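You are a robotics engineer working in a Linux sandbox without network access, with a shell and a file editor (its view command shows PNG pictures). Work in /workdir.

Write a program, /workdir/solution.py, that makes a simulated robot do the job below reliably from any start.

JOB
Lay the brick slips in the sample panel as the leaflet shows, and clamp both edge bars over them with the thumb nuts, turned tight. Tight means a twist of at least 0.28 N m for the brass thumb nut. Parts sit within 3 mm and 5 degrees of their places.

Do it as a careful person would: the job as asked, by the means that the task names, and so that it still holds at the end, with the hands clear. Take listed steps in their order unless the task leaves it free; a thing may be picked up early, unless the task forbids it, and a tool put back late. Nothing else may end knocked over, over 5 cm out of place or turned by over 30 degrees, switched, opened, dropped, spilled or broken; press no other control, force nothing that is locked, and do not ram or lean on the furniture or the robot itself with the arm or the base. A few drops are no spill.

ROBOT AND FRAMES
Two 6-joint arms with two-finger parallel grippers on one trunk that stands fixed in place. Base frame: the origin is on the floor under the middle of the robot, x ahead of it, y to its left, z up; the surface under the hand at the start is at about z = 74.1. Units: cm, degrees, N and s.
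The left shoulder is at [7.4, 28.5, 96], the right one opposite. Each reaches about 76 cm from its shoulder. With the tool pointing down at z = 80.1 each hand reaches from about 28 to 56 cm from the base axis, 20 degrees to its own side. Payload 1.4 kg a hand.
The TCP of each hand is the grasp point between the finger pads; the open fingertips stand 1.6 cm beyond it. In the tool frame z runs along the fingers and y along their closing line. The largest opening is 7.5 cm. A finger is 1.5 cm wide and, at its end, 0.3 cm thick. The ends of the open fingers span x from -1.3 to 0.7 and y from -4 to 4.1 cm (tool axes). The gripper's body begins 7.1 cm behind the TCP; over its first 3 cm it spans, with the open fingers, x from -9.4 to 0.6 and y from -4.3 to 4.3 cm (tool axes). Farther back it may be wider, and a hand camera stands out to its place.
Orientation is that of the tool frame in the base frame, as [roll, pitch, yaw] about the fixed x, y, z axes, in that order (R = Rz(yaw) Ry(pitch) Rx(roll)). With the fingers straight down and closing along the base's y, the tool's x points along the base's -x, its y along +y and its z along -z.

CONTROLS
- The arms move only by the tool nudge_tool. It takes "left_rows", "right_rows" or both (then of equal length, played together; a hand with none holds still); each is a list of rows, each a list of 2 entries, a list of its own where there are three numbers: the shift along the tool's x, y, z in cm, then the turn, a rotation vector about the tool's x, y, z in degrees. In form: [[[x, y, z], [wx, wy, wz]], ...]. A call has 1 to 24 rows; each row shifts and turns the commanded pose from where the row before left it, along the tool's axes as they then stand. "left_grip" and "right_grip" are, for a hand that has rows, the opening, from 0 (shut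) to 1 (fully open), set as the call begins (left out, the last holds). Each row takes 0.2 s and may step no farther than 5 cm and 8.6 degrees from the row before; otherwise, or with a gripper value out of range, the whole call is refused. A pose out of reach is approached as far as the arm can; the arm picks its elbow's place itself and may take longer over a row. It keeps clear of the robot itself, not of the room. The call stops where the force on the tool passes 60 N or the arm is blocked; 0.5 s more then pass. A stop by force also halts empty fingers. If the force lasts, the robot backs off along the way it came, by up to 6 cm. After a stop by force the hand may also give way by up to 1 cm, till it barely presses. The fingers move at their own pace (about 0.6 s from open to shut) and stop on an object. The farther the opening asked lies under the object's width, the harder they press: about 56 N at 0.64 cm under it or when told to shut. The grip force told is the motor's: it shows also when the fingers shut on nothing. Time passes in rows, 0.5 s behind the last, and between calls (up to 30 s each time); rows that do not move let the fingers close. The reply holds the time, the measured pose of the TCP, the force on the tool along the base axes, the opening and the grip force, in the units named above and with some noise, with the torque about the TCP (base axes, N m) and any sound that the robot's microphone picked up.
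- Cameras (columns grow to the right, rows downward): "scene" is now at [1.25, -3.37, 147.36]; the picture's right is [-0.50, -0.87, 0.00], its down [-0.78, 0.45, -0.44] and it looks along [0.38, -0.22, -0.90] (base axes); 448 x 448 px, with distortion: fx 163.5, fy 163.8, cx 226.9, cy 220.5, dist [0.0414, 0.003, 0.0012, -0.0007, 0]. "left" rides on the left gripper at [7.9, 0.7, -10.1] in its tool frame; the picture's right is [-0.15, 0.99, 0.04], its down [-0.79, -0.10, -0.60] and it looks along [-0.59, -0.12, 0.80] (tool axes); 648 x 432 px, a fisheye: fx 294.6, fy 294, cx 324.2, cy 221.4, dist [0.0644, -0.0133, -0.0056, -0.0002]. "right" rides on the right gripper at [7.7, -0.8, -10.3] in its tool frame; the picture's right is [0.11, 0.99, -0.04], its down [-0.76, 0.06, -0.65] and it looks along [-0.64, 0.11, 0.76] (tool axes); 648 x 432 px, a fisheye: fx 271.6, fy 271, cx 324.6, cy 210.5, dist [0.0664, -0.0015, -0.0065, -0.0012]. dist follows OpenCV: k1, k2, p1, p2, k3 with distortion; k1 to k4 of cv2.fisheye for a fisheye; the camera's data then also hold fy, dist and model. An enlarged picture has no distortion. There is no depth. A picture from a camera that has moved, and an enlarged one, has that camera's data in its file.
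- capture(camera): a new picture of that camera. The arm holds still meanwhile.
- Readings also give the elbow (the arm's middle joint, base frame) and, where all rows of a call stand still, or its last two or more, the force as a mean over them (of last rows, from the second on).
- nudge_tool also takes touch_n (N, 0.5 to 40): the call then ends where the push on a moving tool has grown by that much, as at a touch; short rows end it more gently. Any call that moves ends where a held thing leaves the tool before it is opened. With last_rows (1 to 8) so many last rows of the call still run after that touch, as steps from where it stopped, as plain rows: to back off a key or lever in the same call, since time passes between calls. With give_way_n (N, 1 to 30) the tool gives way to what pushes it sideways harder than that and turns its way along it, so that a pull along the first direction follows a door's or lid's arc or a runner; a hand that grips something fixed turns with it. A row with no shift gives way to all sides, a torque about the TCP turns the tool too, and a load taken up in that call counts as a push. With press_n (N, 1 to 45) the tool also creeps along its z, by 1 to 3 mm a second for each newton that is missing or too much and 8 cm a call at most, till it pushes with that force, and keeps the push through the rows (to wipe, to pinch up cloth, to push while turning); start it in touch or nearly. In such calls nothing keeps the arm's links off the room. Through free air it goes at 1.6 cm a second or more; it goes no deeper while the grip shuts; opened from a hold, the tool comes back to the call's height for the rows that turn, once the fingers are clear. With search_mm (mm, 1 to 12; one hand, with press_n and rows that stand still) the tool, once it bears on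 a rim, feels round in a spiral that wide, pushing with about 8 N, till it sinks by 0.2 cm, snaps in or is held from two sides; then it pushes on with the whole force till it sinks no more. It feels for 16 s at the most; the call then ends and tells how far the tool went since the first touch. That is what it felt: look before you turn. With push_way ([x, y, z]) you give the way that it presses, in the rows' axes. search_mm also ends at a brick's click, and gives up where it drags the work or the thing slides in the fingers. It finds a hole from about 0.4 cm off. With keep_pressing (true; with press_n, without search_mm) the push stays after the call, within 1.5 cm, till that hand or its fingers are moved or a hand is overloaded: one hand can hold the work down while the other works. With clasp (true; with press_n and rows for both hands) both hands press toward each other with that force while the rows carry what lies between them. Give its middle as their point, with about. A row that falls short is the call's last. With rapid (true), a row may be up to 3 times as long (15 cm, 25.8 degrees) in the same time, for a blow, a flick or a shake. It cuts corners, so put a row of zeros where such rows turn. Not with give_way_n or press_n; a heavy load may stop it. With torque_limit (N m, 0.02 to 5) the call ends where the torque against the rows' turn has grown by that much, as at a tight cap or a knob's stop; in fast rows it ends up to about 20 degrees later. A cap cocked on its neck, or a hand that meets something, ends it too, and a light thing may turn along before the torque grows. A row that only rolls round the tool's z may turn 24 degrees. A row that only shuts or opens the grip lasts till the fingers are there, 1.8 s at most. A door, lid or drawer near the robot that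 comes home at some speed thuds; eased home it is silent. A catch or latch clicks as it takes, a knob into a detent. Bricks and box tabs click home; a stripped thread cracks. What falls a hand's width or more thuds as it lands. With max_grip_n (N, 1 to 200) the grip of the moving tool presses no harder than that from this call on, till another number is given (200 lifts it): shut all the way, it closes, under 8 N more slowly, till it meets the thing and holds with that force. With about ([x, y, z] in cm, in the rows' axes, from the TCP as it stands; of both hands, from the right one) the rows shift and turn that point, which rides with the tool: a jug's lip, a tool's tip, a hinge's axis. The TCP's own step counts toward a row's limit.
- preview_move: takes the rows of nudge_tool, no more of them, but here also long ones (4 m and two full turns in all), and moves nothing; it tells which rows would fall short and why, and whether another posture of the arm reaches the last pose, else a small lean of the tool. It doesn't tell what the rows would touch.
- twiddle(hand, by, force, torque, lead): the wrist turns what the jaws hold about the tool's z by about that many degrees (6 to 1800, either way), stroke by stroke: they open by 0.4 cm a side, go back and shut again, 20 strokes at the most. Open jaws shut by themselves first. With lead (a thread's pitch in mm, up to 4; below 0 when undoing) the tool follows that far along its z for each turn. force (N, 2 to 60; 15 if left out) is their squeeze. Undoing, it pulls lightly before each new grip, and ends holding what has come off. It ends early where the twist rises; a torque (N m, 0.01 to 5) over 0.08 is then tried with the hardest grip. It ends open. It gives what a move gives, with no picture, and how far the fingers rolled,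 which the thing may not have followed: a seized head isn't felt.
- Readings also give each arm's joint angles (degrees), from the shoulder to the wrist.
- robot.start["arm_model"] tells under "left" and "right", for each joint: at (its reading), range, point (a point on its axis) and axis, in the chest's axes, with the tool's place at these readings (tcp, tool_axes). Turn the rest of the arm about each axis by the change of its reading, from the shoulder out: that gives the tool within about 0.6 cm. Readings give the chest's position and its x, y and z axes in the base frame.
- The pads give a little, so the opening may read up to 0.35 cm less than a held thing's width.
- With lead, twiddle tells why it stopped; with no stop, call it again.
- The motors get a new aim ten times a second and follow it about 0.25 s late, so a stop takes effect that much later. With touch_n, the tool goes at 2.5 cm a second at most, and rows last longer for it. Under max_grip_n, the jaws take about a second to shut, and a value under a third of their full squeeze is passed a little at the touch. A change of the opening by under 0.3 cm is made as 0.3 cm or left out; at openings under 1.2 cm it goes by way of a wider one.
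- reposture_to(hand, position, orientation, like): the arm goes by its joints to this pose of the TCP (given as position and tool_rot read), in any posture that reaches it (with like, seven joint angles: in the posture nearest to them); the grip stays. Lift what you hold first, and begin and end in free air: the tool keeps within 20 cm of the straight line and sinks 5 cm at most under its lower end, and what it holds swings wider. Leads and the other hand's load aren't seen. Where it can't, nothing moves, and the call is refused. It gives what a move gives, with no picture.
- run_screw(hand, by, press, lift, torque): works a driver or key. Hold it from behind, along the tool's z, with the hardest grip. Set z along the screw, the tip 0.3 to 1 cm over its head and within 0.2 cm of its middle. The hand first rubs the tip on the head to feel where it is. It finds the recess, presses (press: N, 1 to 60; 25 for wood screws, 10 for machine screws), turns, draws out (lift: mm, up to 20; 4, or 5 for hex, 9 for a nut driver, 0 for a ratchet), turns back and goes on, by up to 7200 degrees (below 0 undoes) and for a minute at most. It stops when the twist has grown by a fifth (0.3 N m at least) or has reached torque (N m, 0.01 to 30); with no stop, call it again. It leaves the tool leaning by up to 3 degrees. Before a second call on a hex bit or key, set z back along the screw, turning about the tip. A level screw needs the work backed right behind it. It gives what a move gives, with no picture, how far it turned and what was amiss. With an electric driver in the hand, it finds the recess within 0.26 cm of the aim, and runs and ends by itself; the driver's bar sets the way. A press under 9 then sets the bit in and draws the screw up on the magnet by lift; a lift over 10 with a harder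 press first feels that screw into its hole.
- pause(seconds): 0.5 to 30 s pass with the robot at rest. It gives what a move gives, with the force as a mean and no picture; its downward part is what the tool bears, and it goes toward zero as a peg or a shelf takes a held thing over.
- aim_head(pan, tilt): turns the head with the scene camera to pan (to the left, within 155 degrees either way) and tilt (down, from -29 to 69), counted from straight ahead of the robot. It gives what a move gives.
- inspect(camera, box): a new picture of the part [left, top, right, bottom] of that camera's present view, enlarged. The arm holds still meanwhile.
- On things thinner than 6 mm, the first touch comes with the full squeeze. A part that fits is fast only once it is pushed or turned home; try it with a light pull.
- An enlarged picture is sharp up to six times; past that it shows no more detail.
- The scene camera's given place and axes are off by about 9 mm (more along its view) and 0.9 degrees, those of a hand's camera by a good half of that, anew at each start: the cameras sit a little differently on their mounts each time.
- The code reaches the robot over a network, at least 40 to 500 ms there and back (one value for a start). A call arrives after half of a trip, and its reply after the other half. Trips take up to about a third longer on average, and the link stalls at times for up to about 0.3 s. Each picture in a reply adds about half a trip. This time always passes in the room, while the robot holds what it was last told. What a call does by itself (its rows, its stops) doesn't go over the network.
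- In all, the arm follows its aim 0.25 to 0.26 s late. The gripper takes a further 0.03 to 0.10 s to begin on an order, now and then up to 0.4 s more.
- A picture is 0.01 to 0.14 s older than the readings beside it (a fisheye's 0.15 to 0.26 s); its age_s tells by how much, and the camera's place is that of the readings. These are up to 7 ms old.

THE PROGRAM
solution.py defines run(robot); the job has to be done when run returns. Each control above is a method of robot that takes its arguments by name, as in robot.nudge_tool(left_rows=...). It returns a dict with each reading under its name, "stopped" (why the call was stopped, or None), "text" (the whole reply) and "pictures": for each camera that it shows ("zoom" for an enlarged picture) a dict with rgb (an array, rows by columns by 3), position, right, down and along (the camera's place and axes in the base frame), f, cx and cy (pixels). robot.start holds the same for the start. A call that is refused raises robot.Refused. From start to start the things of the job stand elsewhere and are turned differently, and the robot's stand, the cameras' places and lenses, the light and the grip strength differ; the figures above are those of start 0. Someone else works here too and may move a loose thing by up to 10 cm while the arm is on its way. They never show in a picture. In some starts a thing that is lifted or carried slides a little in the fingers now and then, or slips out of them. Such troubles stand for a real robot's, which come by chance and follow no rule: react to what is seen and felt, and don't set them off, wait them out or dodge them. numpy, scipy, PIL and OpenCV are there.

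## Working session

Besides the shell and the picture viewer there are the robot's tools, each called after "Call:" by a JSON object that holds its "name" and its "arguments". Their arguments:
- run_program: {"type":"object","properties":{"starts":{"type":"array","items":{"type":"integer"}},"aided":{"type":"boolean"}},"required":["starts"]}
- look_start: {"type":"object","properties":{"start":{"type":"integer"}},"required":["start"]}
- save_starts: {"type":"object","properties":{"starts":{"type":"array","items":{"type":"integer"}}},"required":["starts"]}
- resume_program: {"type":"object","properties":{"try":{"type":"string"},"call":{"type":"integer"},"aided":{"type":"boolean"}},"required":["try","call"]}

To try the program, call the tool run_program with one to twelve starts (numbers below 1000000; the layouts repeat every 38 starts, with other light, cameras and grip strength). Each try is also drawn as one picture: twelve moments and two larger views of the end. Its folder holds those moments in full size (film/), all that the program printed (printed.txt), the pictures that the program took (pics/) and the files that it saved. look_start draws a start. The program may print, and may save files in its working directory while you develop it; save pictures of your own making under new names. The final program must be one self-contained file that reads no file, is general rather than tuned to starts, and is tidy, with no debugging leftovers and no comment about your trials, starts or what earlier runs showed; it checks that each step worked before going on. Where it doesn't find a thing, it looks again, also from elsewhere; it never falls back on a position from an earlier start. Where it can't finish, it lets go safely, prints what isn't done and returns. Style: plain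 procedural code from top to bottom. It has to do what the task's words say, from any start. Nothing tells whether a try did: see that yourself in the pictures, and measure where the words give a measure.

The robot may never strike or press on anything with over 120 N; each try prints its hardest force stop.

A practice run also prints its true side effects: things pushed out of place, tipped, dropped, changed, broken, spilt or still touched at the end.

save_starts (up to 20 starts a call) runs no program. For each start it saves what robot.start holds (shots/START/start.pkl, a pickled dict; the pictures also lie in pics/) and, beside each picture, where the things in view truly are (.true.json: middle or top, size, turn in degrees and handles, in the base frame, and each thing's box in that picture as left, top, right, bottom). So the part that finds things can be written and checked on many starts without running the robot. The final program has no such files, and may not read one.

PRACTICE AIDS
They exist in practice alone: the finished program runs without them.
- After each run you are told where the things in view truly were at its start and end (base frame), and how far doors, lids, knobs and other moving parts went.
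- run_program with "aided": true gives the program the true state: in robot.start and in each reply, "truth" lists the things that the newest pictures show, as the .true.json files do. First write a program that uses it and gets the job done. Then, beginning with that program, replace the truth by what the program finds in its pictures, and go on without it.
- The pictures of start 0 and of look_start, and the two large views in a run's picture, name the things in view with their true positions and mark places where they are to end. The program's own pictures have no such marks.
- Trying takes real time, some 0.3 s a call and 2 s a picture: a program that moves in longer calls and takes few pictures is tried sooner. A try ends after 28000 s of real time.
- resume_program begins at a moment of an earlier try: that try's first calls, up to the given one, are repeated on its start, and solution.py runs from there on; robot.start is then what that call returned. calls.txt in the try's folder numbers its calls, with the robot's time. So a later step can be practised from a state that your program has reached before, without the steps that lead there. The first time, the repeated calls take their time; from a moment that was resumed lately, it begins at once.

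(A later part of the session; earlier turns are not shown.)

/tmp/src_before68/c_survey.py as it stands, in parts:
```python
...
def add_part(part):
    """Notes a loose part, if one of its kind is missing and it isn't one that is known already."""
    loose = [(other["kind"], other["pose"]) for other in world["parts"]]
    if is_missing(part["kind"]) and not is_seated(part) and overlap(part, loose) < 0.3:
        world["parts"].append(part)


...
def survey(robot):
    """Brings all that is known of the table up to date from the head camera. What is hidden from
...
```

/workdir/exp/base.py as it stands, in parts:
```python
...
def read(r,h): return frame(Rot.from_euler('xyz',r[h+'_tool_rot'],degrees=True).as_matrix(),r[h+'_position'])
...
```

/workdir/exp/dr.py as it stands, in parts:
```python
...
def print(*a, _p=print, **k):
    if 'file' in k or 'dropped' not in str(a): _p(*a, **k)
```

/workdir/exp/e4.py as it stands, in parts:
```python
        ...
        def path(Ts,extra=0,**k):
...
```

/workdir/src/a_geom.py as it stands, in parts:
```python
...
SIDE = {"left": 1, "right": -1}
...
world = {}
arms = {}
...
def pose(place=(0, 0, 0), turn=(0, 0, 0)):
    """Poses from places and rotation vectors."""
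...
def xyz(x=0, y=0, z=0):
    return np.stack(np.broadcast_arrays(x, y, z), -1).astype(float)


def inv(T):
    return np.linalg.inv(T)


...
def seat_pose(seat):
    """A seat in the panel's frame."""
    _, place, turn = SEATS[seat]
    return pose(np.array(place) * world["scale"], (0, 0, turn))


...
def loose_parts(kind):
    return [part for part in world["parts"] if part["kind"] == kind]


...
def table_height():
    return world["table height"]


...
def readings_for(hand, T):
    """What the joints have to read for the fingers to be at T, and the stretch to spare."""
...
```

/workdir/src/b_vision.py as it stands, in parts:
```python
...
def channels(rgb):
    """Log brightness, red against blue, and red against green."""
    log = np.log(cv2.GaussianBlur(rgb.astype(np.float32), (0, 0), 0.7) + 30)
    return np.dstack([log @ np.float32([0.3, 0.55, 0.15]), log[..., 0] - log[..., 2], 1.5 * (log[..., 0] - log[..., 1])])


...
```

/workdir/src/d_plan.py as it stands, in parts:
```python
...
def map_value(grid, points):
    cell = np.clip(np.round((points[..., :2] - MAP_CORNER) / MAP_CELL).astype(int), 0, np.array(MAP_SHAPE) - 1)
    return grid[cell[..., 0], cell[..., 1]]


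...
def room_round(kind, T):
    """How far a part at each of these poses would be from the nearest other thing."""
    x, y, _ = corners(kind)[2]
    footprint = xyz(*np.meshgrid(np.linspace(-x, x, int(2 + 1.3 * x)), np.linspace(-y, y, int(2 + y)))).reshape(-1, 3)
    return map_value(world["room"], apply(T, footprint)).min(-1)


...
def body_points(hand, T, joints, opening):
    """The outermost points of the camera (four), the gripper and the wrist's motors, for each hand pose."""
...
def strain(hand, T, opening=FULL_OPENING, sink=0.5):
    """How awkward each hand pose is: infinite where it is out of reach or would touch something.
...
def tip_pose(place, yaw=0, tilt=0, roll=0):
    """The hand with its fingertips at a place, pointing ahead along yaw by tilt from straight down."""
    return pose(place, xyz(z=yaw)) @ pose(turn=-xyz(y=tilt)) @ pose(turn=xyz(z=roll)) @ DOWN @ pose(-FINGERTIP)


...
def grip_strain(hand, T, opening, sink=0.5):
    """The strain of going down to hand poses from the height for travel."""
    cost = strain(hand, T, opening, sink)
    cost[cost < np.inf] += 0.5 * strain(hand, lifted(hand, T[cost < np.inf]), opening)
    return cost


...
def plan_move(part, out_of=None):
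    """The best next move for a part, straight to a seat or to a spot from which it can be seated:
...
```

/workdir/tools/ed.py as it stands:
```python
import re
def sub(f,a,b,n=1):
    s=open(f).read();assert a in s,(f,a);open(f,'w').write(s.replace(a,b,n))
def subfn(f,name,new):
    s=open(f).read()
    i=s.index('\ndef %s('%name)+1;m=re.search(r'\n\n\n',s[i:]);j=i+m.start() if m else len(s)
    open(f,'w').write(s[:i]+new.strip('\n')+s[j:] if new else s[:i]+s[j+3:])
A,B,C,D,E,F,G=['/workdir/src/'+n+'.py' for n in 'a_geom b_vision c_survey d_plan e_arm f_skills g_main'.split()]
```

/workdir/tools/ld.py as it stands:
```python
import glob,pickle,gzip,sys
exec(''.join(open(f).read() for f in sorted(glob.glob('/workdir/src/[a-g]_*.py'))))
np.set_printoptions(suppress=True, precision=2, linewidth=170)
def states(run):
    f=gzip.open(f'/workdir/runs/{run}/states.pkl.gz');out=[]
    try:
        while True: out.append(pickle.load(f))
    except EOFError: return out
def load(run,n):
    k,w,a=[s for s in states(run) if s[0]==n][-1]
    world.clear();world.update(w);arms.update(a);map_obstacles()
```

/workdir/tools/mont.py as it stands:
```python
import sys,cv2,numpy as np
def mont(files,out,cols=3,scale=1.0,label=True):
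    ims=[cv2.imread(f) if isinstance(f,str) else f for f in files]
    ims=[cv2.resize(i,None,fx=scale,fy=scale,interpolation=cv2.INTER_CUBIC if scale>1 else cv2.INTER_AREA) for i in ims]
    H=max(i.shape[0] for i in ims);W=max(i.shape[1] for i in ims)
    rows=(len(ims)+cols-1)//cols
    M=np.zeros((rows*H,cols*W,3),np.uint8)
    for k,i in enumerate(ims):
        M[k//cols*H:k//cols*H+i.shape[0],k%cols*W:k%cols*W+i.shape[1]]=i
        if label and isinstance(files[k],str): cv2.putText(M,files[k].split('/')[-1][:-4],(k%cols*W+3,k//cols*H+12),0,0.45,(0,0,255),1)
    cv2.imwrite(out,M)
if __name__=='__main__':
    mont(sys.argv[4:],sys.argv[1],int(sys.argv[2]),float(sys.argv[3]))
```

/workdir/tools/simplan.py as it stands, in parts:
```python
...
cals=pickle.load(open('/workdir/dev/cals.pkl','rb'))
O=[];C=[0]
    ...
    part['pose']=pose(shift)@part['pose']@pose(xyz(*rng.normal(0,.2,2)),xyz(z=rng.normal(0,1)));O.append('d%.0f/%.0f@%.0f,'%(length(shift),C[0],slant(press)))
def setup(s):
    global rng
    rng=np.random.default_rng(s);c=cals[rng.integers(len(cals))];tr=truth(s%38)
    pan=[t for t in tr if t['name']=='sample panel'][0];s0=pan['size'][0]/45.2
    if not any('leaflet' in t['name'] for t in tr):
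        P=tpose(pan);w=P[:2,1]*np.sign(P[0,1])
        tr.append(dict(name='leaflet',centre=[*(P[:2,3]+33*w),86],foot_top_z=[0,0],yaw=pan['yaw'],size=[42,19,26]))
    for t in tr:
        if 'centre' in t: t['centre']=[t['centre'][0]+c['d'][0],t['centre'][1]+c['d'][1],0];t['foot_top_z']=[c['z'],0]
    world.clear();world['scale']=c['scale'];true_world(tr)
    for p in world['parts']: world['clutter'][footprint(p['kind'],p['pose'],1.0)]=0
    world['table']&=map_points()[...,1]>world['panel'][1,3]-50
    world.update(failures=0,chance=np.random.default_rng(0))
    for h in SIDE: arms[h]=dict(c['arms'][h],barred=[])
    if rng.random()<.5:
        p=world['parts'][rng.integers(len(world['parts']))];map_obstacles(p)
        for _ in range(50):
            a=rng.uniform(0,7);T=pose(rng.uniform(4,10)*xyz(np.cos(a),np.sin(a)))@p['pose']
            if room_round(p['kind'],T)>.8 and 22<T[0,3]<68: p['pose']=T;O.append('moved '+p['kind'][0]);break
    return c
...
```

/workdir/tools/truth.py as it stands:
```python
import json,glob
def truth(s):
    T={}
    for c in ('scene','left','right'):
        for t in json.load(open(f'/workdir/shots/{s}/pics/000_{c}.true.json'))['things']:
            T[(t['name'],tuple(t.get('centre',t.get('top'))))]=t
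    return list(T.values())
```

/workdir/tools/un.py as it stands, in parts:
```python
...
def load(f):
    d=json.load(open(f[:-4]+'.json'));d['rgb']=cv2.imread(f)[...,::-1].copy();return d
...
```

```bash
cd /workdir && export OMP_NUM_THREADS=1 OPENBLAS_NUM_THREADS=1; grep -A8 -- "-- 6$" layouts.txt; grep -A8 -- "-- 26$" layouts.txt; (python3 tools/simplan.py 76 152 > /tmp/sp2.txt 2>&1 &) ; timeout 560 python3 tools/simplan.py 152 228 > /tmp/sp3.txt 2>&1; sleep 15; cat /tmp/sp[23].txt | wc -l; grep -h -E '!|STUCK|@5|@6' /tmp/sp[0-3].txt
```

```text
-- 6
   sample p [42.3, 19.4, 4.1] [74.8, 78.9] [([37.1, -26.7], -95.0)]
   yellow b [18.1, 5.3, 1.4] [74.8, 76.2] [([45.7, 20.8], -20.0), ([26.5, -54.9], 10.0)]
   red bric [18.1, 5.3, 1.4] [74.8, 76.2] [([28.8, -66.2], 171.0), ([21.7, -39.3], -96.0)]
   brown ha [8.6, 5.3, 1.4] [74.8, 76.2] [([75.1, -8.8], -128.0), ([43.4, 9.0], -80.0), ([64.9, -66.7], -138.0), ([45.8, -68.7], 3.0)]
   edge bar [3.6, 18.7, 0.9] [74.8, 75.7] [([22.2, -17.3], -4.0), ([29.2, 10.4], -7.0)]
   brass th [2.4, 2.4, 1.4] [74.8, 76.2] [([57.7, -16.1], 34.0), ([59.4, -20.9], 169.0)]
   other []
-- 7
-- 26
   sample p [47.2, 21.7, 4.6] [74.5, 79.1] [([45.9, -4.8], -96.0)]
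   yellow b [20.2, 5.9, 1.6] [74.5, 76.1] [([40.5, 44.6], -121.0), ([47.5, 25.2], 1.0)]
   red bric [20.2, 5.9, 1.6] [74.5, 76.1] [([35.6, -33.4], -5.0), ([40.3, -50.5], -94.0)]
   brown ha [9.6, 5.9, 1.6] [74.5, 76.1] [([67.0, 23.6], -165.0), ([56.1, 40.6], -54.0), ([68.2, -37.7], -166.0), ([55.1, -45.8], 0.0)]
   edge bar [4.0, 20.9, 1.0] [74.5, 75.5] [([32.1, 13.4], 0.0), ([29.1, -16.2], -6.0)]
   brass th [2.7, 2.7, 1.6] [74.5, 76.1] [([61.2, -7.1], 90.0), ([74.2, -42.5], -53.0)]
   other []
-- 27
152
6 6 054_start101 moved h Y:R-1,L2, R:R-0,d12/17@0,d11/8@0,R0, H:L-2,R1,d11/4@30,R-1,ROOMs70,ROOMs72,ROOMs73,ROOM!no half ROOM!no half ROOM!no half ROOM!no half ROOM!no half  STUCK
44 6 057_start101  Y:R-1,L1, R:R-0,d12/17@0,d11/7@0,R0, H:L-2,R1,d12/6@43,d8/2@15,R-2,ROOMs70,ROOMs72,ROOM!no half ROOM!no half ROOM!no half ROOM!no half ROOM!no half  STUCK
64 26 054_start60  Y:L-1,L9, R:R0,R3, H:L-1,R-1,L6,R7, E:R-3,L-3, T:s8,R-3,ROOM!no thumbROOM!no thumbROOM!no thumbROOM!no thumbROOM!no thumb STUCK
82 6 059_start205  Y:R-1,L2, R:R0,ROOMs29,d12/16@15,d12/8@15,L10, H:L-1,R2,d12/6@43,d8/3@30,R-2,ROOMs71,ROOMs72,ROOMs72,ROOMs74,ROOM!no half ROOM!no half ROOM!no half ROOM!no half ROOM!no half  STUCK
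88 12 054_start60  Y:R-1,R3, R:R0,s8,R1, H:L-2,R2,R8,L9, E:R-3,R4, T:s8,R-3,ROOM!no thumbROOM!no thumbROOM!no thumbROOM!no thumbROOM!no thumb STUCK
91 15 059_start218  Y:R-0,L0, R:R-0,R2, H:L-2,L0,R5,d12/10@43,d12/5@30,R1, E:R-3,L-2, T:s7,L-3,ROOM!no thumbROOM!no thumbROOM!no thumbROOM!no thumbROOM!no thumb STUCK
120 6 051_start28 moved t Y:R-1,L1, R:R0,d12/16@0,d11/7@0,R0, H:L-2,R2,d12/6@43,d8/3@30,R-1,ROOMs69,ROOMs72,ROOMs78,ROOM!no half ROOM!no half ROOM!no half ROOM!no half ROOM!no half  STUCK
147 33 048_start11  Y:R-1,L3, R:R0,R7, H:R-1,L9,d12/7@30,R6,ROOMs70,ROOMs71,ROOMs72,ROOM!no half ROOM!no half ROOM!no half ROOM!no half ROOM!no half  STUCK
158 6 051_start36  Y:R-1,L2, R:R0,d1/7@15,d11/5@0,d1/7@0,d2/2@0,ROOMs76,ROOMs85,ROOM!no red sROOM!no red sROOM!no red sROOM!no red sROOM!no red s STUCK
196 6 049_start23 moved t Y:R-1,L2, R:R0,d12/17@0,d11/7@0,R0, H:L-2,R1,d12/6@43,d8/2@30,R-2,ROOMs69,ROOMs71,ROOMs79,ROOM!no half ROOM!no half ROOM!no half ROOM!no half ROOM!no half  STUCK
205 15 056_start101 moved t Y:R-1,L0, R:R-0,d2/2@0,d3/1@0,R0, H:L-2,L1,R4,d12/9@43,d12/5@30,R1, E:R-3,L-2, T:s14,L-3,ROOM!no thumbROOM!no thumbROOM!no thumbROOM!no thumbROOM!no thumb STUCK
```

```bash
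cd /workdir && cat /tmp/t16.py; ls /tmp/lf2 | tr '\n' ' '; cat tools/un.py; for r in 056_start120 042_start6; do tail -3 runs/$r/printed.txt; grep -E "SLID" runs/$r/out.txt | cut -c1-120; done
```

```text
import os
os.environ['OMP_NUM_THREADS']='1';os.environ['OPENBLAS_NUM_THREADS']='1'
exec(open('/workdir/tools/un.py').read())
cv2.setNumThreads(1)
import copy
old={};exec(open('/workdir/ends/final_v2.py').read(),old)
def job(fn):
    s=int(os.path.basename(fn)[:-4]);w,V=pickle.load(open(fn,'rb'));view=V[0];view['channels']=channels(view['rgb']);res=[];W=[]
    for g in (old,globals()):
        g['world'].clear();g['world'].update(copy.deepcopy(w))
        g['head_view']=lambda r: dict(view,usable=view['usable'].copy())
        g['survey'](None);res.append([len(g['loose_parts'](k)) for k in KINDS]);W.append(dict(g['world']))
    extra=[(p['kind'],p['pose'][:2,3].round().tolist()) for p in W[1]['parts'] if not any(q['kind']==p['kind'] and length(q['pose'][:2,3]-p['pose'][:2,3])<.5 for q in W[0]['parts'])]
    m=(length(map_points()-w['panel'][:2,3])<60)&(map_points()[...,0]<78)
    more=((W[1]['clutter']>W[0]['clutter']+3)&m).sum()*.16;less=((W[1]['clutter']<W[0]['clutter']-3)&m).sum()*.16
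    if res[0]!=res[1] or extra or more>25 or less>25: print(s,s%38,*res,extra,round(more),round(less),flush=True)
from multiprocessing import Pool
with Pool(2) as p: p.map(job,sorted(glob.glob('/tmp/lf2/*.pkl')),1)
0.pkl 1.pkl 10.pkl 1000.pkl 1001.pkl 1002.pkl 1003.pkl 1004.pkl 1005.pkl 1006.pkl 1007.pkl 1008.pkl 1009.pkl 101.pkl 1010.pkl 1011.pkl 1012.pkl 1013.pkl 1014.pkl 1015.pkl 1016.pkl 1017.pkl 1018.pkl 1019.pkl 1020.pkl 1021.pkl 11.pkl 12.pkl 120.pkl 13.pkl 133.pkl 14.pkl 147.pkl 15.pkl 16.pkl 160.pkl 17.pkl 178.pkl 18.pkl 19.pkl 2.pkl 20.pkl 205.pkl 21.pkl 218.pkl 22.pkl 23.pkl 231.pkl 24.pkl 244.pkl 25.pkl 257.pkl 26.pkl 27.pkl 28.pkl 29.pkl 3.pkl 30.pkl 31.pkl 313.pkl 32.pkl 33.pkl 34.pkl 35.pkl 351.pkl 358.pkl 36.pkl 37.pkl 389.pkl 396.pkl 4.pkl 5.pkl 53.pkl 56.pkl 6.pkl 60.pkl 7.pkl 74.pkl 8.pkl 9.pkl # replay surveys of an unaided run from its saved pictures
import sys,glob,json,os,pickle
sys.path.insert(0,'/workdir/tools')
from mont import mont
for f in sorted(glob.glob('/workdir/src/[a-g]_*.py')): exec(compile(open(f).read(),f,'exec'))
np.set_printoptions(suppress=True,precision=2,linewidth=170)
def load(f):
    d=json.load(open(f[:-4]+'.json'));d['rgb']=cv2.imread(f)[...,::-1].copy();return d
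def groups(run):
    z=sorted(glob.glob(f'/workdir/runs/{run}/pics/*_zoom.png'),key=lambda f:int(os.path.basename(f).split('_')[0]))
    return [z[i:i+4] for i in range(0,len(z),4)]
def use(g):
    global head_view
    pics=[load(f) for f in g]
    head_view=lambda r: plan_view([dict(q,camera=world['head error']@q['camera']) for q in map(prepared,pics)])
def begin(run):
    G=groups(run);s=int(run.split('start')[1])
    world.clear()
    world.update({"scale": 1.0, "table height": ROUGH_TABLE_HEIGHT, "head error": np.eye(4), "parts": [], "seated": {},
                  "gauged": False, "nuts' turn": False, "clutter": np.zeros(MAP_SHAPE), "table": map_points()[..., 0] > 25})
    map_obstacles();use(G[0]);find_panel(None);use(G[1]);map_obstacles();survey(None)
    size=[t['size'] for f in glob.glob(f'/workdir/shots/{s%38}/pics/*.true.json') for t in json.load(open(f))['things'] if t['name']=='sample panel'][0]
    set_scale(size[0]/45.2);world.update(parts=[],gauged=True);map_obstacles()
    return G
def draw_world(v):
    im=v['rgb'][...,::-1].copy();im[v['usable']==0]//=2
    col=dict(zip(KINDS,[(0,255,255),(0,0,255),(255,0,255),(255,255,0),(0,255,0)]))
    for p in world['parts']: cv2.polylines(im,[np.int32(project(v,apply(p['pose'],corners(p['kind'])[4:])).round())],True,col[p['kind']],1)
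    return im[500:110:-1,::-1].copy()
A step failed: the half slip does not slide.
A step failed: the thumb nut does not take the thread.
The panel is laid and both thumb nuts are tight.
[193 t325] SLID right red slip 9 [ -0. -11.   0.] [ 21.78 -50.63]
[202 t339] SLID right red slip 9 [-0. -3.  0.] [ 21.83 -52.47]
[343 t545] SLID right half slip 10 [-11.74   2.49   0.  ] [ 52.45 -64.98]
[352 t561] SLID right half slip 9 [-7.31  3.25  0.  ] [ 44.99 -61.14]
[413 t653] SLID right half slip 12 [-11.74   2.49   0.  ] [73.66 -9.1 ]
[443 t716] SLID right half slip 12 [-12.   0.   0.] [60.87 -8.38]
A step failed: the arm did not arrive.
The panel is laid and both thumb nuts are tight.
[184 t376] SLID right red slip 10 [ -0. -11.   0.] [ 22.71 -50.8 ]
[193 t392] SLID right red slip 9 [-0.46 -1.43  0.  ] [ 22.53 -51.6 ]
[333 t635] SLID right half slip 9 [-11.74   2.49   0.  ] [ 54.11 -65.  ]
[342 t654] SLID right half slip 9 [-5.95  5.35  0.  ] [ 48.54 -59.54]
[393 t748] SLID right half slip 10 [-11.74   2.49   0.  ] [71.86 -7.52]
[413 t800] SLID right half slip 11 [-12.   0.   0.] [59.49 -8.04]
```

```bash
cd /workdir && export OMP_NUM_THREADS=1 OPENBLAS_NUM_THREADS=1; cat > /tmp/t2.py <<'P'
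exec(open('/workdir/tools/un.py').read())
from truth import truth
NAMES = {'yellow brick slip': 'yellow slip', 'red brick slip': 'red slip', 'brown half slip': 'half slip', 'edge bar': 'edge bar', 'brass thumb nut': 'thumb nut'}
def tpose(t): return pose(t['centre'][:2] + [t['foot_top_z'][0]], (0, 0, t['yaw'] + (90 if t['name'] == 'edge bar' else 0)))
import gzip
def job(fn):
    global head_view
    s=int(os.path.basename(fn)[:-4]);w,V=pickle.load(open(fn,'rb'));view=V[0];view['channels']=channels(view['rgb'])
    world.clear();world.update(w);head_view=lambda r: dict(view,usable=view['usable'].copy());survey(None)
    tr=truth(s%38);pan=[t for t in tr if t['name']=='sample panel'][0];P=tpose(pan)
    if P[:3,0]@world['panel'][:3,0]<0: P=P@pose(turn=(0,0,180))
    n=len(world['parts'])
    for t in tr:
        if t['name'] in NAMES: add_part(dict(kind=NAMES[t['name']],pose=world['panel']@inv(P)@tpose(t)))
    w={k:v for k,v in world.items() if k not in ('heights','heights with margin','room','backdrop')};w['d']=world['panel'][:2,3]-P[:2,3];w['clutter']=np.float32(w['clutter'])
    print(s,n,len(world['parts']),'%.3f'%world['scale'],w['d'],end=' | ',flush=True)
    return s,w
from multiprocessing import Pool
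with Pool(2) as p: R=dict(p.map(job,sorted(glob.glob('/tmp/lf2/*.pkl')),1))
pickle.dump(R,gzip.open('/workdir/dev/worlds.pkl.gz','wb'))
P
time python3 /tmp/t2.py
python3 - <<'P'
import pickle,numpy as np
np.set_printoptions(suppress=True,precision=2,linewidth=170)
for c in pickle.load(open('/workdir/dev/cals.pkl','rb')): print(c['run'],'%.2f'%c['scale'],[np.r_[c['arms'][h]['errors'][9:11]-c['d'],c['z']-c['arms'][h]['errors'][11]] for h in ('left','right')])
P
```

```text
0 12 12 0.965 [-0.77  0.71] | 1 12 12 1.077 [0.41 1.33] | 10 12 12 0.945 [-0.43 -0.19] | 1000 12 12 1.077 [ 1.38 -0.98] | 1001 12 12 1.031 [-1.57 -1.13] | 1002 12 12 0.958 [-0.85 -0.57] | 1003 12 12 0.971 [-0.24 -0.43] | 1004 11 12 1.011 [-1.9  -0.09] | 1005 12 12 1.044 [-0.19 -0.33] | 1006 12 12 1.060 [-1.25 -0.17] | 1007 12 12 0.947 [-1.04 -0.06] | 1008 12 12 0.927 [-0.75  0.06] | 1009 12 12 1.000 [ 1.18 -0.97] | 101 12 12 1.060 [-0.64 -0.28] | 1010 12 12 1.018 [-1.11 -1.22] | 1011 12 12 1.053 [-0.75 -1.25] | 1012 12 12 1.018 [ 0.03 -0.18] | 1013 12 12 1.060 [ 1.16 -0.86] | 1014 12 12 1.044 [-0.41 -0.59] | 1015 12 12 1.038 [-0.53 -0.69] | 1016 12 12 1.040 [ 0.3  -0.56] | 1017 12 12 0.940 [-0.83 -0.32] | 1018 12 12 0.951 [-1.09 -0.1 ] | 1019 12 12 1.055 [-0.14  0.49] | 1020 10 12 1.035 [-0.86 -0.36] | 1021 12 12 0.969 [-0.85 -0.91] | 11 12 12 1.018 [ 0.08 -0.87] | 12 12 12 1.077 [-0.16 -0.42] | 120 12 12 0.936 [ 0.24 -0.97] | 13 12 12 1.031 [ 0.34 -0.28] | 133 12 12 0.947 [-0.27 -0.25] | 14 12 12 0.958 [-0.44 -0.39] | 147 12 12 0.969 [-1.88 -1.16] | 15 12 12 0.971 [-1.55 -0.83] | 16 12 12 1.011 [ 0.84 -0.59] | 160 12 12 0.940 [-0.7  -0.69] | 17 12 12 1.044 [-0.17 -0.51] | 178 12 12 1.044 [ 0.32 -0.04] | 18 12 12 1.060 [-0.98 -0.34] | 19 12 12 0.947 [-0.73 -1.92] | 2 12 12 0.954 [ 0.3  -0.22] | 20 12 12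 0.927 [0.09 0.23] | 205 12 12 0.971 [-0.57 -1.02] | 21 12 12 1.000 [-0.39 -0.54] | 218 12 12 1.040 [-0.56 -0.33] | 22 12 12 1.018 [0.44 0.66] | 23 12 12 1.053 [-0.87 -0.33] | 231 12 12 1.029 [-0.21 -0.42] | 24 12 12 1.018 [-0.98 -0.57] | 244 12 12 1.011 [ 0.68 -1.56] | 25 12 12 1.060 [0.41 0.74] | 257 12 12 0.940 [-0.16 -0.46] | 26 12 12 1.044 [-1.07  0.08] | 27 12 12 1.038 [-0.2  -0.12] | 28 12 12 1.040 [ 0.63 -0.64] | 29 12 12 0.940 [1.23 0.9 ] | 3 12 12 1.029 [-0.12 -0.66] | 30 12 12 0.951 [-0.15 -0.34] | 31 12 12 1.055 [1.04 0.28] | 313 9 12 1.075 [-0.03 -0.23] | 32 11 12 1.035 [ 0.74 -1.68] | 33 12 12 0.969 [-0.57 -0.04] | 34 11 12 0.923 [-0.68 -0.41] | 35 12 12 1.031 [0.58 0.23] | 351 9 12 1.075 [-0.95 -1.06] | 358 11 12 1.011 [ 0.95 -0.52] | 36 12 12 0.969 [ 0.83 -0.86] | 37 12 12 0.931 [-0.25 -0.72] | 389 9 12 1.075 [ 0.48 -0.74] | 396 11 12 1.011 [ 1.87 -0.1 ] | 4 11 12 1.058 [ 0.84 -1.31] | 5 12 12 1.029 [ 0.89 -0.03] | 53 12 12 0.971 [-0.34  0.21] | 56 12 12 1.060 [-1.73 -1.38] | 6 12 12 0.936 [ 0.89 -0.61] | 60 12 12 1.018 [-0.35 -0.61] | 7 12 12 1.064 [ 0.22 -1.06] | 74 12 12 0.969 [-0.   -0.42] | 8 12 12 0.940 [ 0.06 -1.32] | 9 10 12 1.075 [ 0.64 -0.88] | 048_start0 0.97 [array([ 0.43, -0.18, 74.25]), array([-1.16, -0.36, 74.32])]
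048_start1 1.08 [array([ 0.1 ,  0.02, 75.14]), array([ 1.15, -0.53, 74.9 ])]
048_start10 0.94 [array([ 1.11,  0.34, 74.66]), array([ 0.54,  0.22, 74.57])]
048_start11 1.02 [array([-0.64, -0.03, 74.21]), array([-2.22,  0.23, 73.72])]
048_start17 1.04 [array([ 0.32,  0.04, 74.32]), array([ 0.79,  0.22, 74.45])]
048_start3 1.03 [array([ 0.02, -0.07, 73.95]), array([ 0.85, -0.33, 73.96])]
048_start4 1.06 [array([ 0.14, -0.1 , 72.64]), array([ 0.91, -0.1 , 73.46])]
048_start5 1.02 [array([-0.66, -0.18, 74.3 ]), array([-0.17, -0.08, 74.3 ])]
049_start14 0.96 [array([ 0.64,  0.06, 74.18]), array([ 1.91,  0.61, 74.22])]
049_start15 0.97 [array([-1.56,  0.35, 73.17]), array([-0.04,  0.17, 73.8 ])]
049_start18 1.06 [array([ 1.23, -0.37, 73.52]), array([-0.01, -0.08, 74.73])]
049_start19 0.95 [array([-0.92,  0.77, 74.5 ]), array([ 1.32, -0.14, 74.26])]
049_start20 0.93 [array([-0.33, -0.02, 75.17]), array([ 1.2 , -0.47, 75.39])]
049_start21 1.00 [array([ 1.03,  0.31, 75.25]), array([ 0.77,  0.51, 75.13])]
049_start22 1.02 [array([ 0.  ,  0.09, 73.44]), array([-1.4 ,  0.22, 73.46])]
049_start23 1.05 [array([-2.72, -0.51, 74.89]), array([ 0.65, -0.32, 75.04])]
049_start24 1.02 [array([ 1.08,  0.13, 74.32]), array([ 0.02,  0.3 , 74.31])]
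051_start19 0.95 [array([-0.93,  0.76, 74.88]), array([ 1.33, -0.16, 74.32])]
051_start25 1.06 [array([-1.38,  0.03, 74.39]), array([ 1.12, -0.06, 74.5 ])]
051_start27 1.04 [array([-1.09,  0.09, 75.32]), array([ 0.67,  0.15, 75.47])]
051_start28 1.04 [array([ 1.77,  0.63, 75.09]), array([-0.31,  0.32, 74.8 ])]
051_start29 0.94 [array([-1.  , -0.62, 74.35]), array([-0.42, -0.67, 73.9 ])]
051_start30 0.95 [array([ 0.32,  0.01, 74.75]), array([ 0.59, -0.01, 74.43])]
051_start31 1.06 [array([-1.55, -0.04, 75.11]), array([ 0.47, -0.36, 75.08])]
051_start35 1.03 [array([ 1.23,  0.46, 74.49]), array([ 0.97,  0.46, 74.36])]
051_start36 0.97 [array([ 1.03,  0.43, 75.11]), array([ 1.07,  0.16, 75.21])]
051_start37 0.93 [array([ 1.81,  0.5 , 75.86]), array([-2.37,  0.9 , 75.15])]
054_start101 1.06 [array([-1.01,  0.23, 74.57]), array([ 1.16,  0.28, 74.65])]
054_start25 1.06 [array([-1.5 ,  0.07, 74.52]), array([ 1.07,  0.01, 74.55])]
054_start53 0.97 [array([-1.27,  0.15, 74.18]), array([ 0.03,  0.12, 73.74])]
054_start56 1.06 [array([ 2.05,  0.19, 75.04]), array([-0.02,  0.62, 74.79])]
054_start60 1.02 [array([-0.57, -0.53, 73.92]), array([-1.2 , -0.35, 73.74])]
054_start74 0.97 [array([ 0.85,  0.21, 75.29]), array([ 1.14, -0.05, 75.18])]
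056_start101 1.06 [array([-0.75,  0.2 , 74.9 ]), array([ 1.17,  0.31, 74.67])]
056_start120 0.94 [array([-0.32,  0.15, 75.39]), array([-0.11, -0.29, 74.83])]
056_start133 0.95 [array([-1.61,  0.31, 74.83]), array([ 1.45, -0.49, 74.33])]
056_start147 0.97 [array([ 0.17, -0.02, 73.66]), array([-0.23, -0.05, 73.35])]
056_start160 0.94 [array([-0.04,  0.3 , 74.47]), array([-0.95, -0.12, 74.25])]
056_start178 1.04 [array([-0.28,  0.29, 75.16]), array([ 1.07, -0.18, 75.02])]
056_start56 1.06 [array([ 2.08,  0.29, 75.18]), array([-0.01,  0.62, 74.82])]
056_start60 1.02 [array([-0.64, -0.54, 73.95]), array([-1.19, -0.39, 73.65])]
057_start101 1.06 [array([-0.75,  0.2 , 74.9 ]), array([ 1.17,  0.31, 74.67])]
058_start101 1.06 [array([-0.75,  0.2 , 74.9 ]), array([ 1.17,  0.31, 74.67])]
059_start101 1.06 [array([-0.89,  0.35, 74.4 ]), array([ 1.21,  0.25, 74.51])]
059_start205 0.97 [array([-0.7 ,  0.91, 74.08]), array([-0.33,  0.75, 73.72])]
059_start218 1.05 [array([ 1.46,  0.52, 75.05]), array([-0.37,  0.07, 74.68])]
059_start231 1.03 [array([ 0.54,  0.1 , 74.36]), array([ 0.7 ,  0.14, 74.05])]
059_start244 1.01 [array([-0.45, -0.19, 74.58]), array([ 0.51, -0.27, 74.22])]
059_start257 0.94 [array([-0.59, -0.13, 74.37]), array([-0.63, -0.19, 74.03])]
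063_start1001 1.03 [array([ 1.43,  0.13, 74.32]), array([ 0.78,  0.41, 74.24])]
063_start1002 0.96 [array([ 0.39, -0.11, 74.06]), array([ 2.1 ,  0.4 , 74.19])]
063_start1005 1.05 [array([ 0.37,  0.06, 74.12]), array([ 0.57,  0.21, 74.42])]
063_start1007 0.95 [array([-1.27,  0.51, 74.58]), array([ 1.42, -0.4 , 74.39])]
063_start1009 0.99 [array([ 1.13,  0.25, 75.52]), array([ 0.91,  0.68, 75.38])]
068_start501 1.06 [array([ 2.78,  0.92, 75.06]), array([-1.36,  0.8 , 74.79])]
068_start502 0.94 [array([-0.2 ,  0.25, 74.37]), array([-1.01, -0.16, 74.1 ])]
068_start503 1.08 [array([-1.05, -0.18, 74.32]), array([-1.27, -0.13, 73.46])]
068_start504 0.94 [array([ 1.1 ,  0.38, 74.86]), array([ 0.43,  0.17, 74.55])]
068_start505 1.02 [array([-0.37, -0.11, 74.33]), array([-2.1 ,  0.34, 73.73])]
068_start506 1.08 [array([-0.46,  0.8 , 74.64]), array([ 1.06,  0.45, 75.25])]
068_start507 1.04 [array([ 1.06, -0.02, 74.32]), array([ 0.73,  0.23, 74.12])]
068_start508 0.96 [array([ 0.16, -0.43, 74.24]), array([ 2.19,  0.08, 74.22])]
real	2m13.392s
user	4m16.883s
sys	0m3.979s
```

```bash
cd /workdir && export OMP_NUM_THREADS=1 OPENBLAS_NUM_THREADS=1; python3 - <<'P'
exec(open('/workdir/tools/ed.py').read())
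s=open('tools/simplan.py').read()
i=s.index('def setup');j=s.index('    if rng.random()<.5')
s=s[:i]+'''import copy
WORLDS=pickle.load(gzip.open('/workdir/dev/worlds.pkl.gz'))
def setup(s):
    global rng
    rng=np.random.default_rng(s);c=cals[rng.integers(len(cals))];k=rng.choice([k for k in sorted(WORLDS) if k%38==s%38])
    world.clear();world.update(copy.deepcopy(WORLDS[k]),failures=0,chance=np.random.default_rng(0));O.append('w%d '%k)
    for h in SIDE:
        arms[h]=dict(copy.deepcopy(c['arms'][h]),barred=[]);arms[h]['errors'][9:12]+=np.r_[world['d']-c['d'],table_height()-c['z']]
'''+s[j:]
s=s.replace("room_round(p['kind'],T)>.8 and","room_round(p['kind'],T)>.8 and map_value(world['table'],T[:3,3]) and")
open('tools/simplan.py','w').write(s)
P
(python3 tools/simplan.py 0 190 > /tmp/sp0.txt 2>&1 &) ; python3 tools/simplan.py 190 380 > /tmp/sp1.txt 2>&1; sleep 30; cat /tmp/sp[01].txt | wc -l; grep -h -E '!|STUCK|@5|@6' /tmp/sp[01].txt | sort -k2 -n
```

```text
Still running in the background as job /tmp/bash_jobs.1000/45d91d5b10b0 (pid 19776).
```

```bash
cat /tmp/sp[01].txt | wc -l; grep -h -E '!|STUCK|@5|@6' /tmp/sp[01].txt | sort -k2 -n; echo; grep -h ROOM /tmp/sp[01].txt | grep -v STUCK | sort -k2 -n | sed -E 's/ H:.*//' 
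```

```text
380
120 6 w120  Y:R-1,L2, R:R0,ROOMs26,d12/13@15,d12/10@15,R6, H:L-1,R2,d12/7@43,d8/3@30,R-1,d2/15@58,d2/14@58,d12/8@43,R7, E:R-3,L-2, T:R0,s8,L-1, 11s
158 6 051_start36 w120  Y:R-1,L2, R:R0,ROOMs74,ROOMs74,ROOMs74,ROOMs75,ROOMs78,ROOM!no red sROOM!no red sROOM!no red sROOM!no red sROOM!no red s STUCK
196 6 w120 moved y Y:R-1,L6, R:R0,ROOMs22,d12/9@15,L13, H:L-1,R1,d12/6@43,d8/2@30,R-2,d2/14@58,d12/9@43,R8, E:R-3,L-1, T:R-0,s13,R3, 8s
234 6 w120 moved h Y:R-1,L4, R:R0,ROOMs24,d12/11@15,d8/8@15,L9, H:R-0,R1,d12/6@43,d8/3@30,R3,d2/14@58,d12/8@43,R7, E:R-2,L-2, T:R-1,s11,L3, 8s
272 6 w6  Y:R-1,L2, R:R0,d11/5@15,R3, H:L-2,R1,d12/6@43,d8/3@30,R-2,d2/14@58,d12/8@43,R7, E:R-3,d2/4@15,L2, T:R-1,s7,L-1, 8s
310 6 049_start14 w120  Y:R-1,L2, R:R0,ROOMs73,ROOMs74,ROOMs77,ROOMs81,ROOM!no red sROOM!no red sROOM!no red sROOM!no red sROOM!no red s STUCK
348 6 w6  Y:R-1,L3, R:R0,d2/6@15,d11/4@0,R1, H:L-1,R2,d12/6@43,d8/3@30,R-1,d2/15@58,d12/10@43,R8, E:R-2,L1, T:R0,s13,R4, 8s
44 6 w6 moved y Y:R-1,L4, R:R0,d11/5@15,d2/1@0,R1, H:L-1,R2,d12/7@43,d8/3@30,R-1,d2/14@58,d12/8@43,R7, E:R-2,L2, T:R-1,s9,L1, 7s
6 6 w120 moved e Y:R-1,L3, R:R0,ROOMs72,ROOMs24,d12/11@15,L15, H:L-1,R1,d12/7@43,d8/3@30,R-1,d2/14@58,d12/8@43,R7, E:R-3,L-2, T:R-1,s10,L1, 9s
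82 6 w120  Y:R-1,L5, R:R0,ROOMs23,d12/10@15,L11, H:L-1,R2,d12/7@43,d8/3@30,R-2,d2/15@58,d2/14@50,d12/8@43,R7, E:R-2,L-2, T:R0,s12,L3, 10s
12 12 056_start160 w12  Y:R-1,R3, R:R0,s16,R9, H:L-2,R4,R8,L9, E:R-3,L-2, T:s8,R-3,ROOM!no thumbROOM!no thumbROOM!no thumbROOM!no thumbROOM!no thumb STUCK
164 12 056_start120 w12 moved r Y:R-1,R3, R:R0,s15,R9, H:L-2,R4,R7,L10, E:R-3,L-2, T:s8,R-3,ROOM!no thumbROOM!no thumbROOM!no thumbROOM!no thumbROOM!no thumb STUCK
240 12 068_start502 w1000 moved h Y:R-1,R3, R:R0,s8,R1, H:L-1,R4,R8,L9, E:R-3,L-2, T:s8,R-3,ROOM!no thumbROOM!no thumbROOM!no thumbROOM!no thumbROOM!no thumb STUCK
50 12 059_start257 w1000  Y:R-1,R3, R:R0,s17,s17,s17,s17,s17,R11, H:L-2,R4,R8,L9, E:R-3,L-2, T:s8,R-3,ROOM!no thumbROOM!no thumbROOM!no thumbROOM!no thumbROOM!no thumb STUCK
214 24 w24 moved h Y:R-1,R2, R:R-0,s7,R0, H:L-1,R8,L11,d2/14@50,d12/9@43,R6, E:R-3,R5, T:R-3,s13,R4, 6s
330 26 054_start60 w1014  Y:L-1,L9, R:R0,R3, H:L-1,R-1,L6,R8, E:R-3,L-3, T:s8,R-3,ROOM!no thumbROOM!no thumbROOM!no thumbROOM!no thumbROOM!no thumb STUCK
64 26 054_start60 w1014  Y:L-1,L9, R:R0,R3, H:L-1,R-1,L6,R8, E:R-3,L-3, T:s8,R-3,ROOM!no thumbROOM!no thumbROOM!no thumbROOM!no thumbROOM!no thumb STUCK
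109 33 056_start120 w147  Y:R-1,L3, R:R0,R5, H:R-2,L8,d3/4@15,R2,ROOMs18,d12/9@30,d12/6@30,R12, E:R-3,L6, T:R-3,ROOM!no thumbROOM!no thumbROOM!no thumbROOM!no thumbROOM!no thumb STUCK
147 33 048_start11 w1021  Y:R-1,L3, R:R0,R7, H:R-1,L9,d12/6@30,R5,ROOMs24,d12/14@30,d12/9@30,d11/7@15,d8/4@15,R14, E:R-3,L6, T:R-3,ROOM!no thumbROOM!no thumbROOM!no thumbROOM!no thumbROOM!no thumb STUCK
185 33 051_start19 w33  Y:R-1,L4, R:R0,L3, H:R-2,L8,d3/2@15,R-0,ROOMs17,d12/8@30,R14, E:R-3,s6,L-1, T:R-3,ROOM!no thumbROOM!no thumbROOM!no thumbROOM!no thumbROOM!no thumb STUCK
223 33 051_start29 w1021 moved e Y:R-1,L3, R:R0,R7, H:R-2,L10,d5/4@15,R-0,ROOMs19,d12/10@30,d12/6@30,R12, E:R-3,L-1, T:R-3,ROOM!no thumbROOM!no thumbROOM!no thumbROOM!no thumbROOM!no thumb STUCK
261 33 054_start53 w147  Y:R-1,L4, R:R0,R5, H:R-2,L9,d3/4@15,R1,ROOMs18,d12/9@30,d12/6@30,R12, E:R-3,s6,L-1, T:R-3,ROOM!no thumbROOM!no thumbROOM!no thumbROOM!no thumbROOM!no thumb STUCK
375 33 051_start19 w1021  Y:R-1,L4, R:R0,L3, H:R-2,L9,d3/2@15,R-0,ROOMs17,d12/8@30,d12/5@30,R9, E:R-3,s6,L-1, T:R-3,ROOM!no thumbROOM!no thumbROOM!no thumbROOM!no thumbROOM!no thumb STUCK
71 33 068_start506 w33  Y:R-1,L4, R:R0,L3, H:R-2,L8,d3/3@15,R-0,ROOMs17,d11/9@30,d5/6@30,R10, E:R-3,s6,L-1, T:R-3,ROOM!no thumbROOM!no thumbROOM!no thumbROOM!no thumbROOM!no thumb STUCK

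120 6 w120  Y:R-1,L2, R:R0,ROOMs26,d12/13@15,d12/10@15,R6,
196 6 w120 moved y Y:R-1,L6, R:R0,ROOMs22,d12/9@15,L13,
234 6 w120 moved h Y:R-1,L4, R:R0,ROOMs24,d12/11@15,d8/8@15,L9,
6 6 w120 moved e Y:R-1,L3, R:R0,ROOMs72,ROOMs24,d12/11@15,L15,
82 6 w120  Y:R-1,L5, R:R0,ROOMs23,d12/10@15,L11,
127 13 w13  Y:R-1,ROOMs16,d12/7@15,d11/3@15,R2, R:L2,s9,R2,
13 13 w1001  Y:R-1,ROOMs25,d12/7@15,d11/3@15,R2, R:L2,s10,R3,
165 13 w13  Y:R-1,ROOMs16,d12/7@15,d11/3@0,R2, R:L2,s9,R2,
203 13 w1001 moved t Y:R-1,ROOMs21,d12/7@15,d11/4@15,R2, R:L2,s10,R2,
241 13 w13 moved h Y:R-1,ROOMs16,d12/7@15,d11/3@15,R2, R:L2,s9,R2,
279 13 w13  Y:R-1,ROOMs16,d12/7@15,d11/3@15,R2, R:L2,s10,R3,
317 13 w1001 moved h Y:R-1,ROOMs23,d12/8@15,d11/4@15,R2, R:L2,s10,R3,
355 13 w13  Y:R-1,ROOMs16,d12/7@15,d11/3@0,R2, R:L2,s9,R2,
51 13 w1001 moved h Y:R-1,ROOMs21,d12/7@15,d11/4@0,R2, R:L1,s9,R3,
89 13 w1001  Y:R-1,ROOMs22,d12/7@15,d11/4@0,R2, R:L2,s10,R3,
```

```bash
cd /workdir && export OMP_NUM_THREADS=1 OPENBLAS_NUM_THREADS=1; cat > /tmp/t3.py <<'P'
import sys;sys.argv=sys.argv[:1]
exec(open('/workdir/tools/simplan.py').read())
for s in (12,164,240,50,88,330,64,109,147,185,223,261,375,71,33):
    c=setup(s);world['parts']=loose_parts('thumb nut');world['seated']={i:seat_pose(i) for i in range(10)}
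    for p in world['parts']:
        cost=plan_move(p)[0]
        if cost<14: continue
        print(s,s%38,O,c['run'],p['pose'][:3,3],'%.0f'%cost)
        for h in SIDE:
            row=[]
            for tilt in (36,40,44,47,50,54,58,62,66):
                tip=xyz(0,0,1.5-1.15)*world['scale']+xyz(z=.5*np.sin(np.radians(tilt)))
                T=p['pose']@pose(turn=xyz(z=np.arange(0,360,15)))@tip_pose(tip,0,tilt)
                sp=readings_for(h,T)[1];i=sp.argmax()
                body=body_points(h,T[i:i+1],readings_for(h,T[i:i+1])[0],4.2)
                row.append('%d:%.1f/%.0f/%.0f/b%.1f'%(tilt,sp.max(),strain(h,T,4.2).min(),grip_strain(h,T,4.2).min(),body[...,2].min()-table_height()))
            if sp.max()>-1: print('    ',h,*row)
P
python3 /tmp/t3.py
```

```text
330 26 ['w12 ', 'w12 ', 'moved r', 'w1000 ', 'moved h', 'w1000 ', 'w12 ', 'w1014 '] 054_start60 [ 73.65 -43.03  74.26] inf
     right 36:-5.1/inf/inf/b4.3 40:-3.5/inf/inf/b4.0 44:-2.0/inf/inf/b3.2 47:-0.9/inf/inf/b2.5 50:0.1/inf/inf/b1.8 54:1.4/inf/inf/b0.7 58:2.5/inf/inf/b-0.5 62:3.5/inf/inf/b-1.7 66:4.3/inf/inf/b-2.8
64 26 ['w12 ', 'w12 ', 'moved r', 'w1000 ', 'moved h', 'w1000 ', 'w12 ', 'w1014 ', 'w1014 '] 054_start60 [ 73.65 -43.03  74.26] inf
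     right 36:-5.1/inf/inf/b4.3 40:-3.5/inf/inf/b4.0 44:-2.0/inf/inf/b3.2 47:-0.9/inf/inf/b2.5 50:0.1/inf/inf/b1.8 54:1.4/inf/inf/b0.7 58:2.5/inf/inf/b-0.5 62:3.5/inf/inf/b-1.7 66:4.3/inf/inf/b-2.8
147 33 ['w12 ', 'w12 ', 'moved r', 'w1000 ', 'moved h', 'w1000 ', 'w12 ', 'w1014 ', 'w1014 ', 'w147 ', 'w1021 '] 048_start11 [ 69.11 -50.05  74.02] 17
     right 36:-3.8/inf/inf/b3.9 40:-2.2/inf/inf/b2.9 44:-0.7/inf/inf/b2.0 47:0.4/5/5/b1.2 50:1.5/inf/inf/b0.5 54:2.7/inf/inf/b-0.5 58:3.9/inf/inf/b-1.7 62:4.9/inf/inf/b-2.8 66:5.8/inf/inf/b-3.9
33 33 ['w12 ', 'w12 ', 'moved r', 'w1000 ', 'moved h', 'w1000 ', 'w12 ', 'w1014 ', 'w1014 ', 'w147 ', 'w1021 ', 'w33 ', 'w1021 ', 'moved e', 'w147 ', 'w1021 ', 'w33 ', 'w147 '] 068_start501 [ 68.65 -50.1   73.64] 14
     right 36:-3.7/inf/inf/b4.3 40:-2.1/inf/inf/b4.0 44:-0.5/inf/inf/b2.9 47:0.6/3/4/b2.1 50:1.7/3/3/b1.3 54:3.0/inf/inf/b0.2 58:4.2/inf/inf/b-1.1 62:5.2/inf/inf/b-2.3 66:6.1/inf/inf/b-3.5
```

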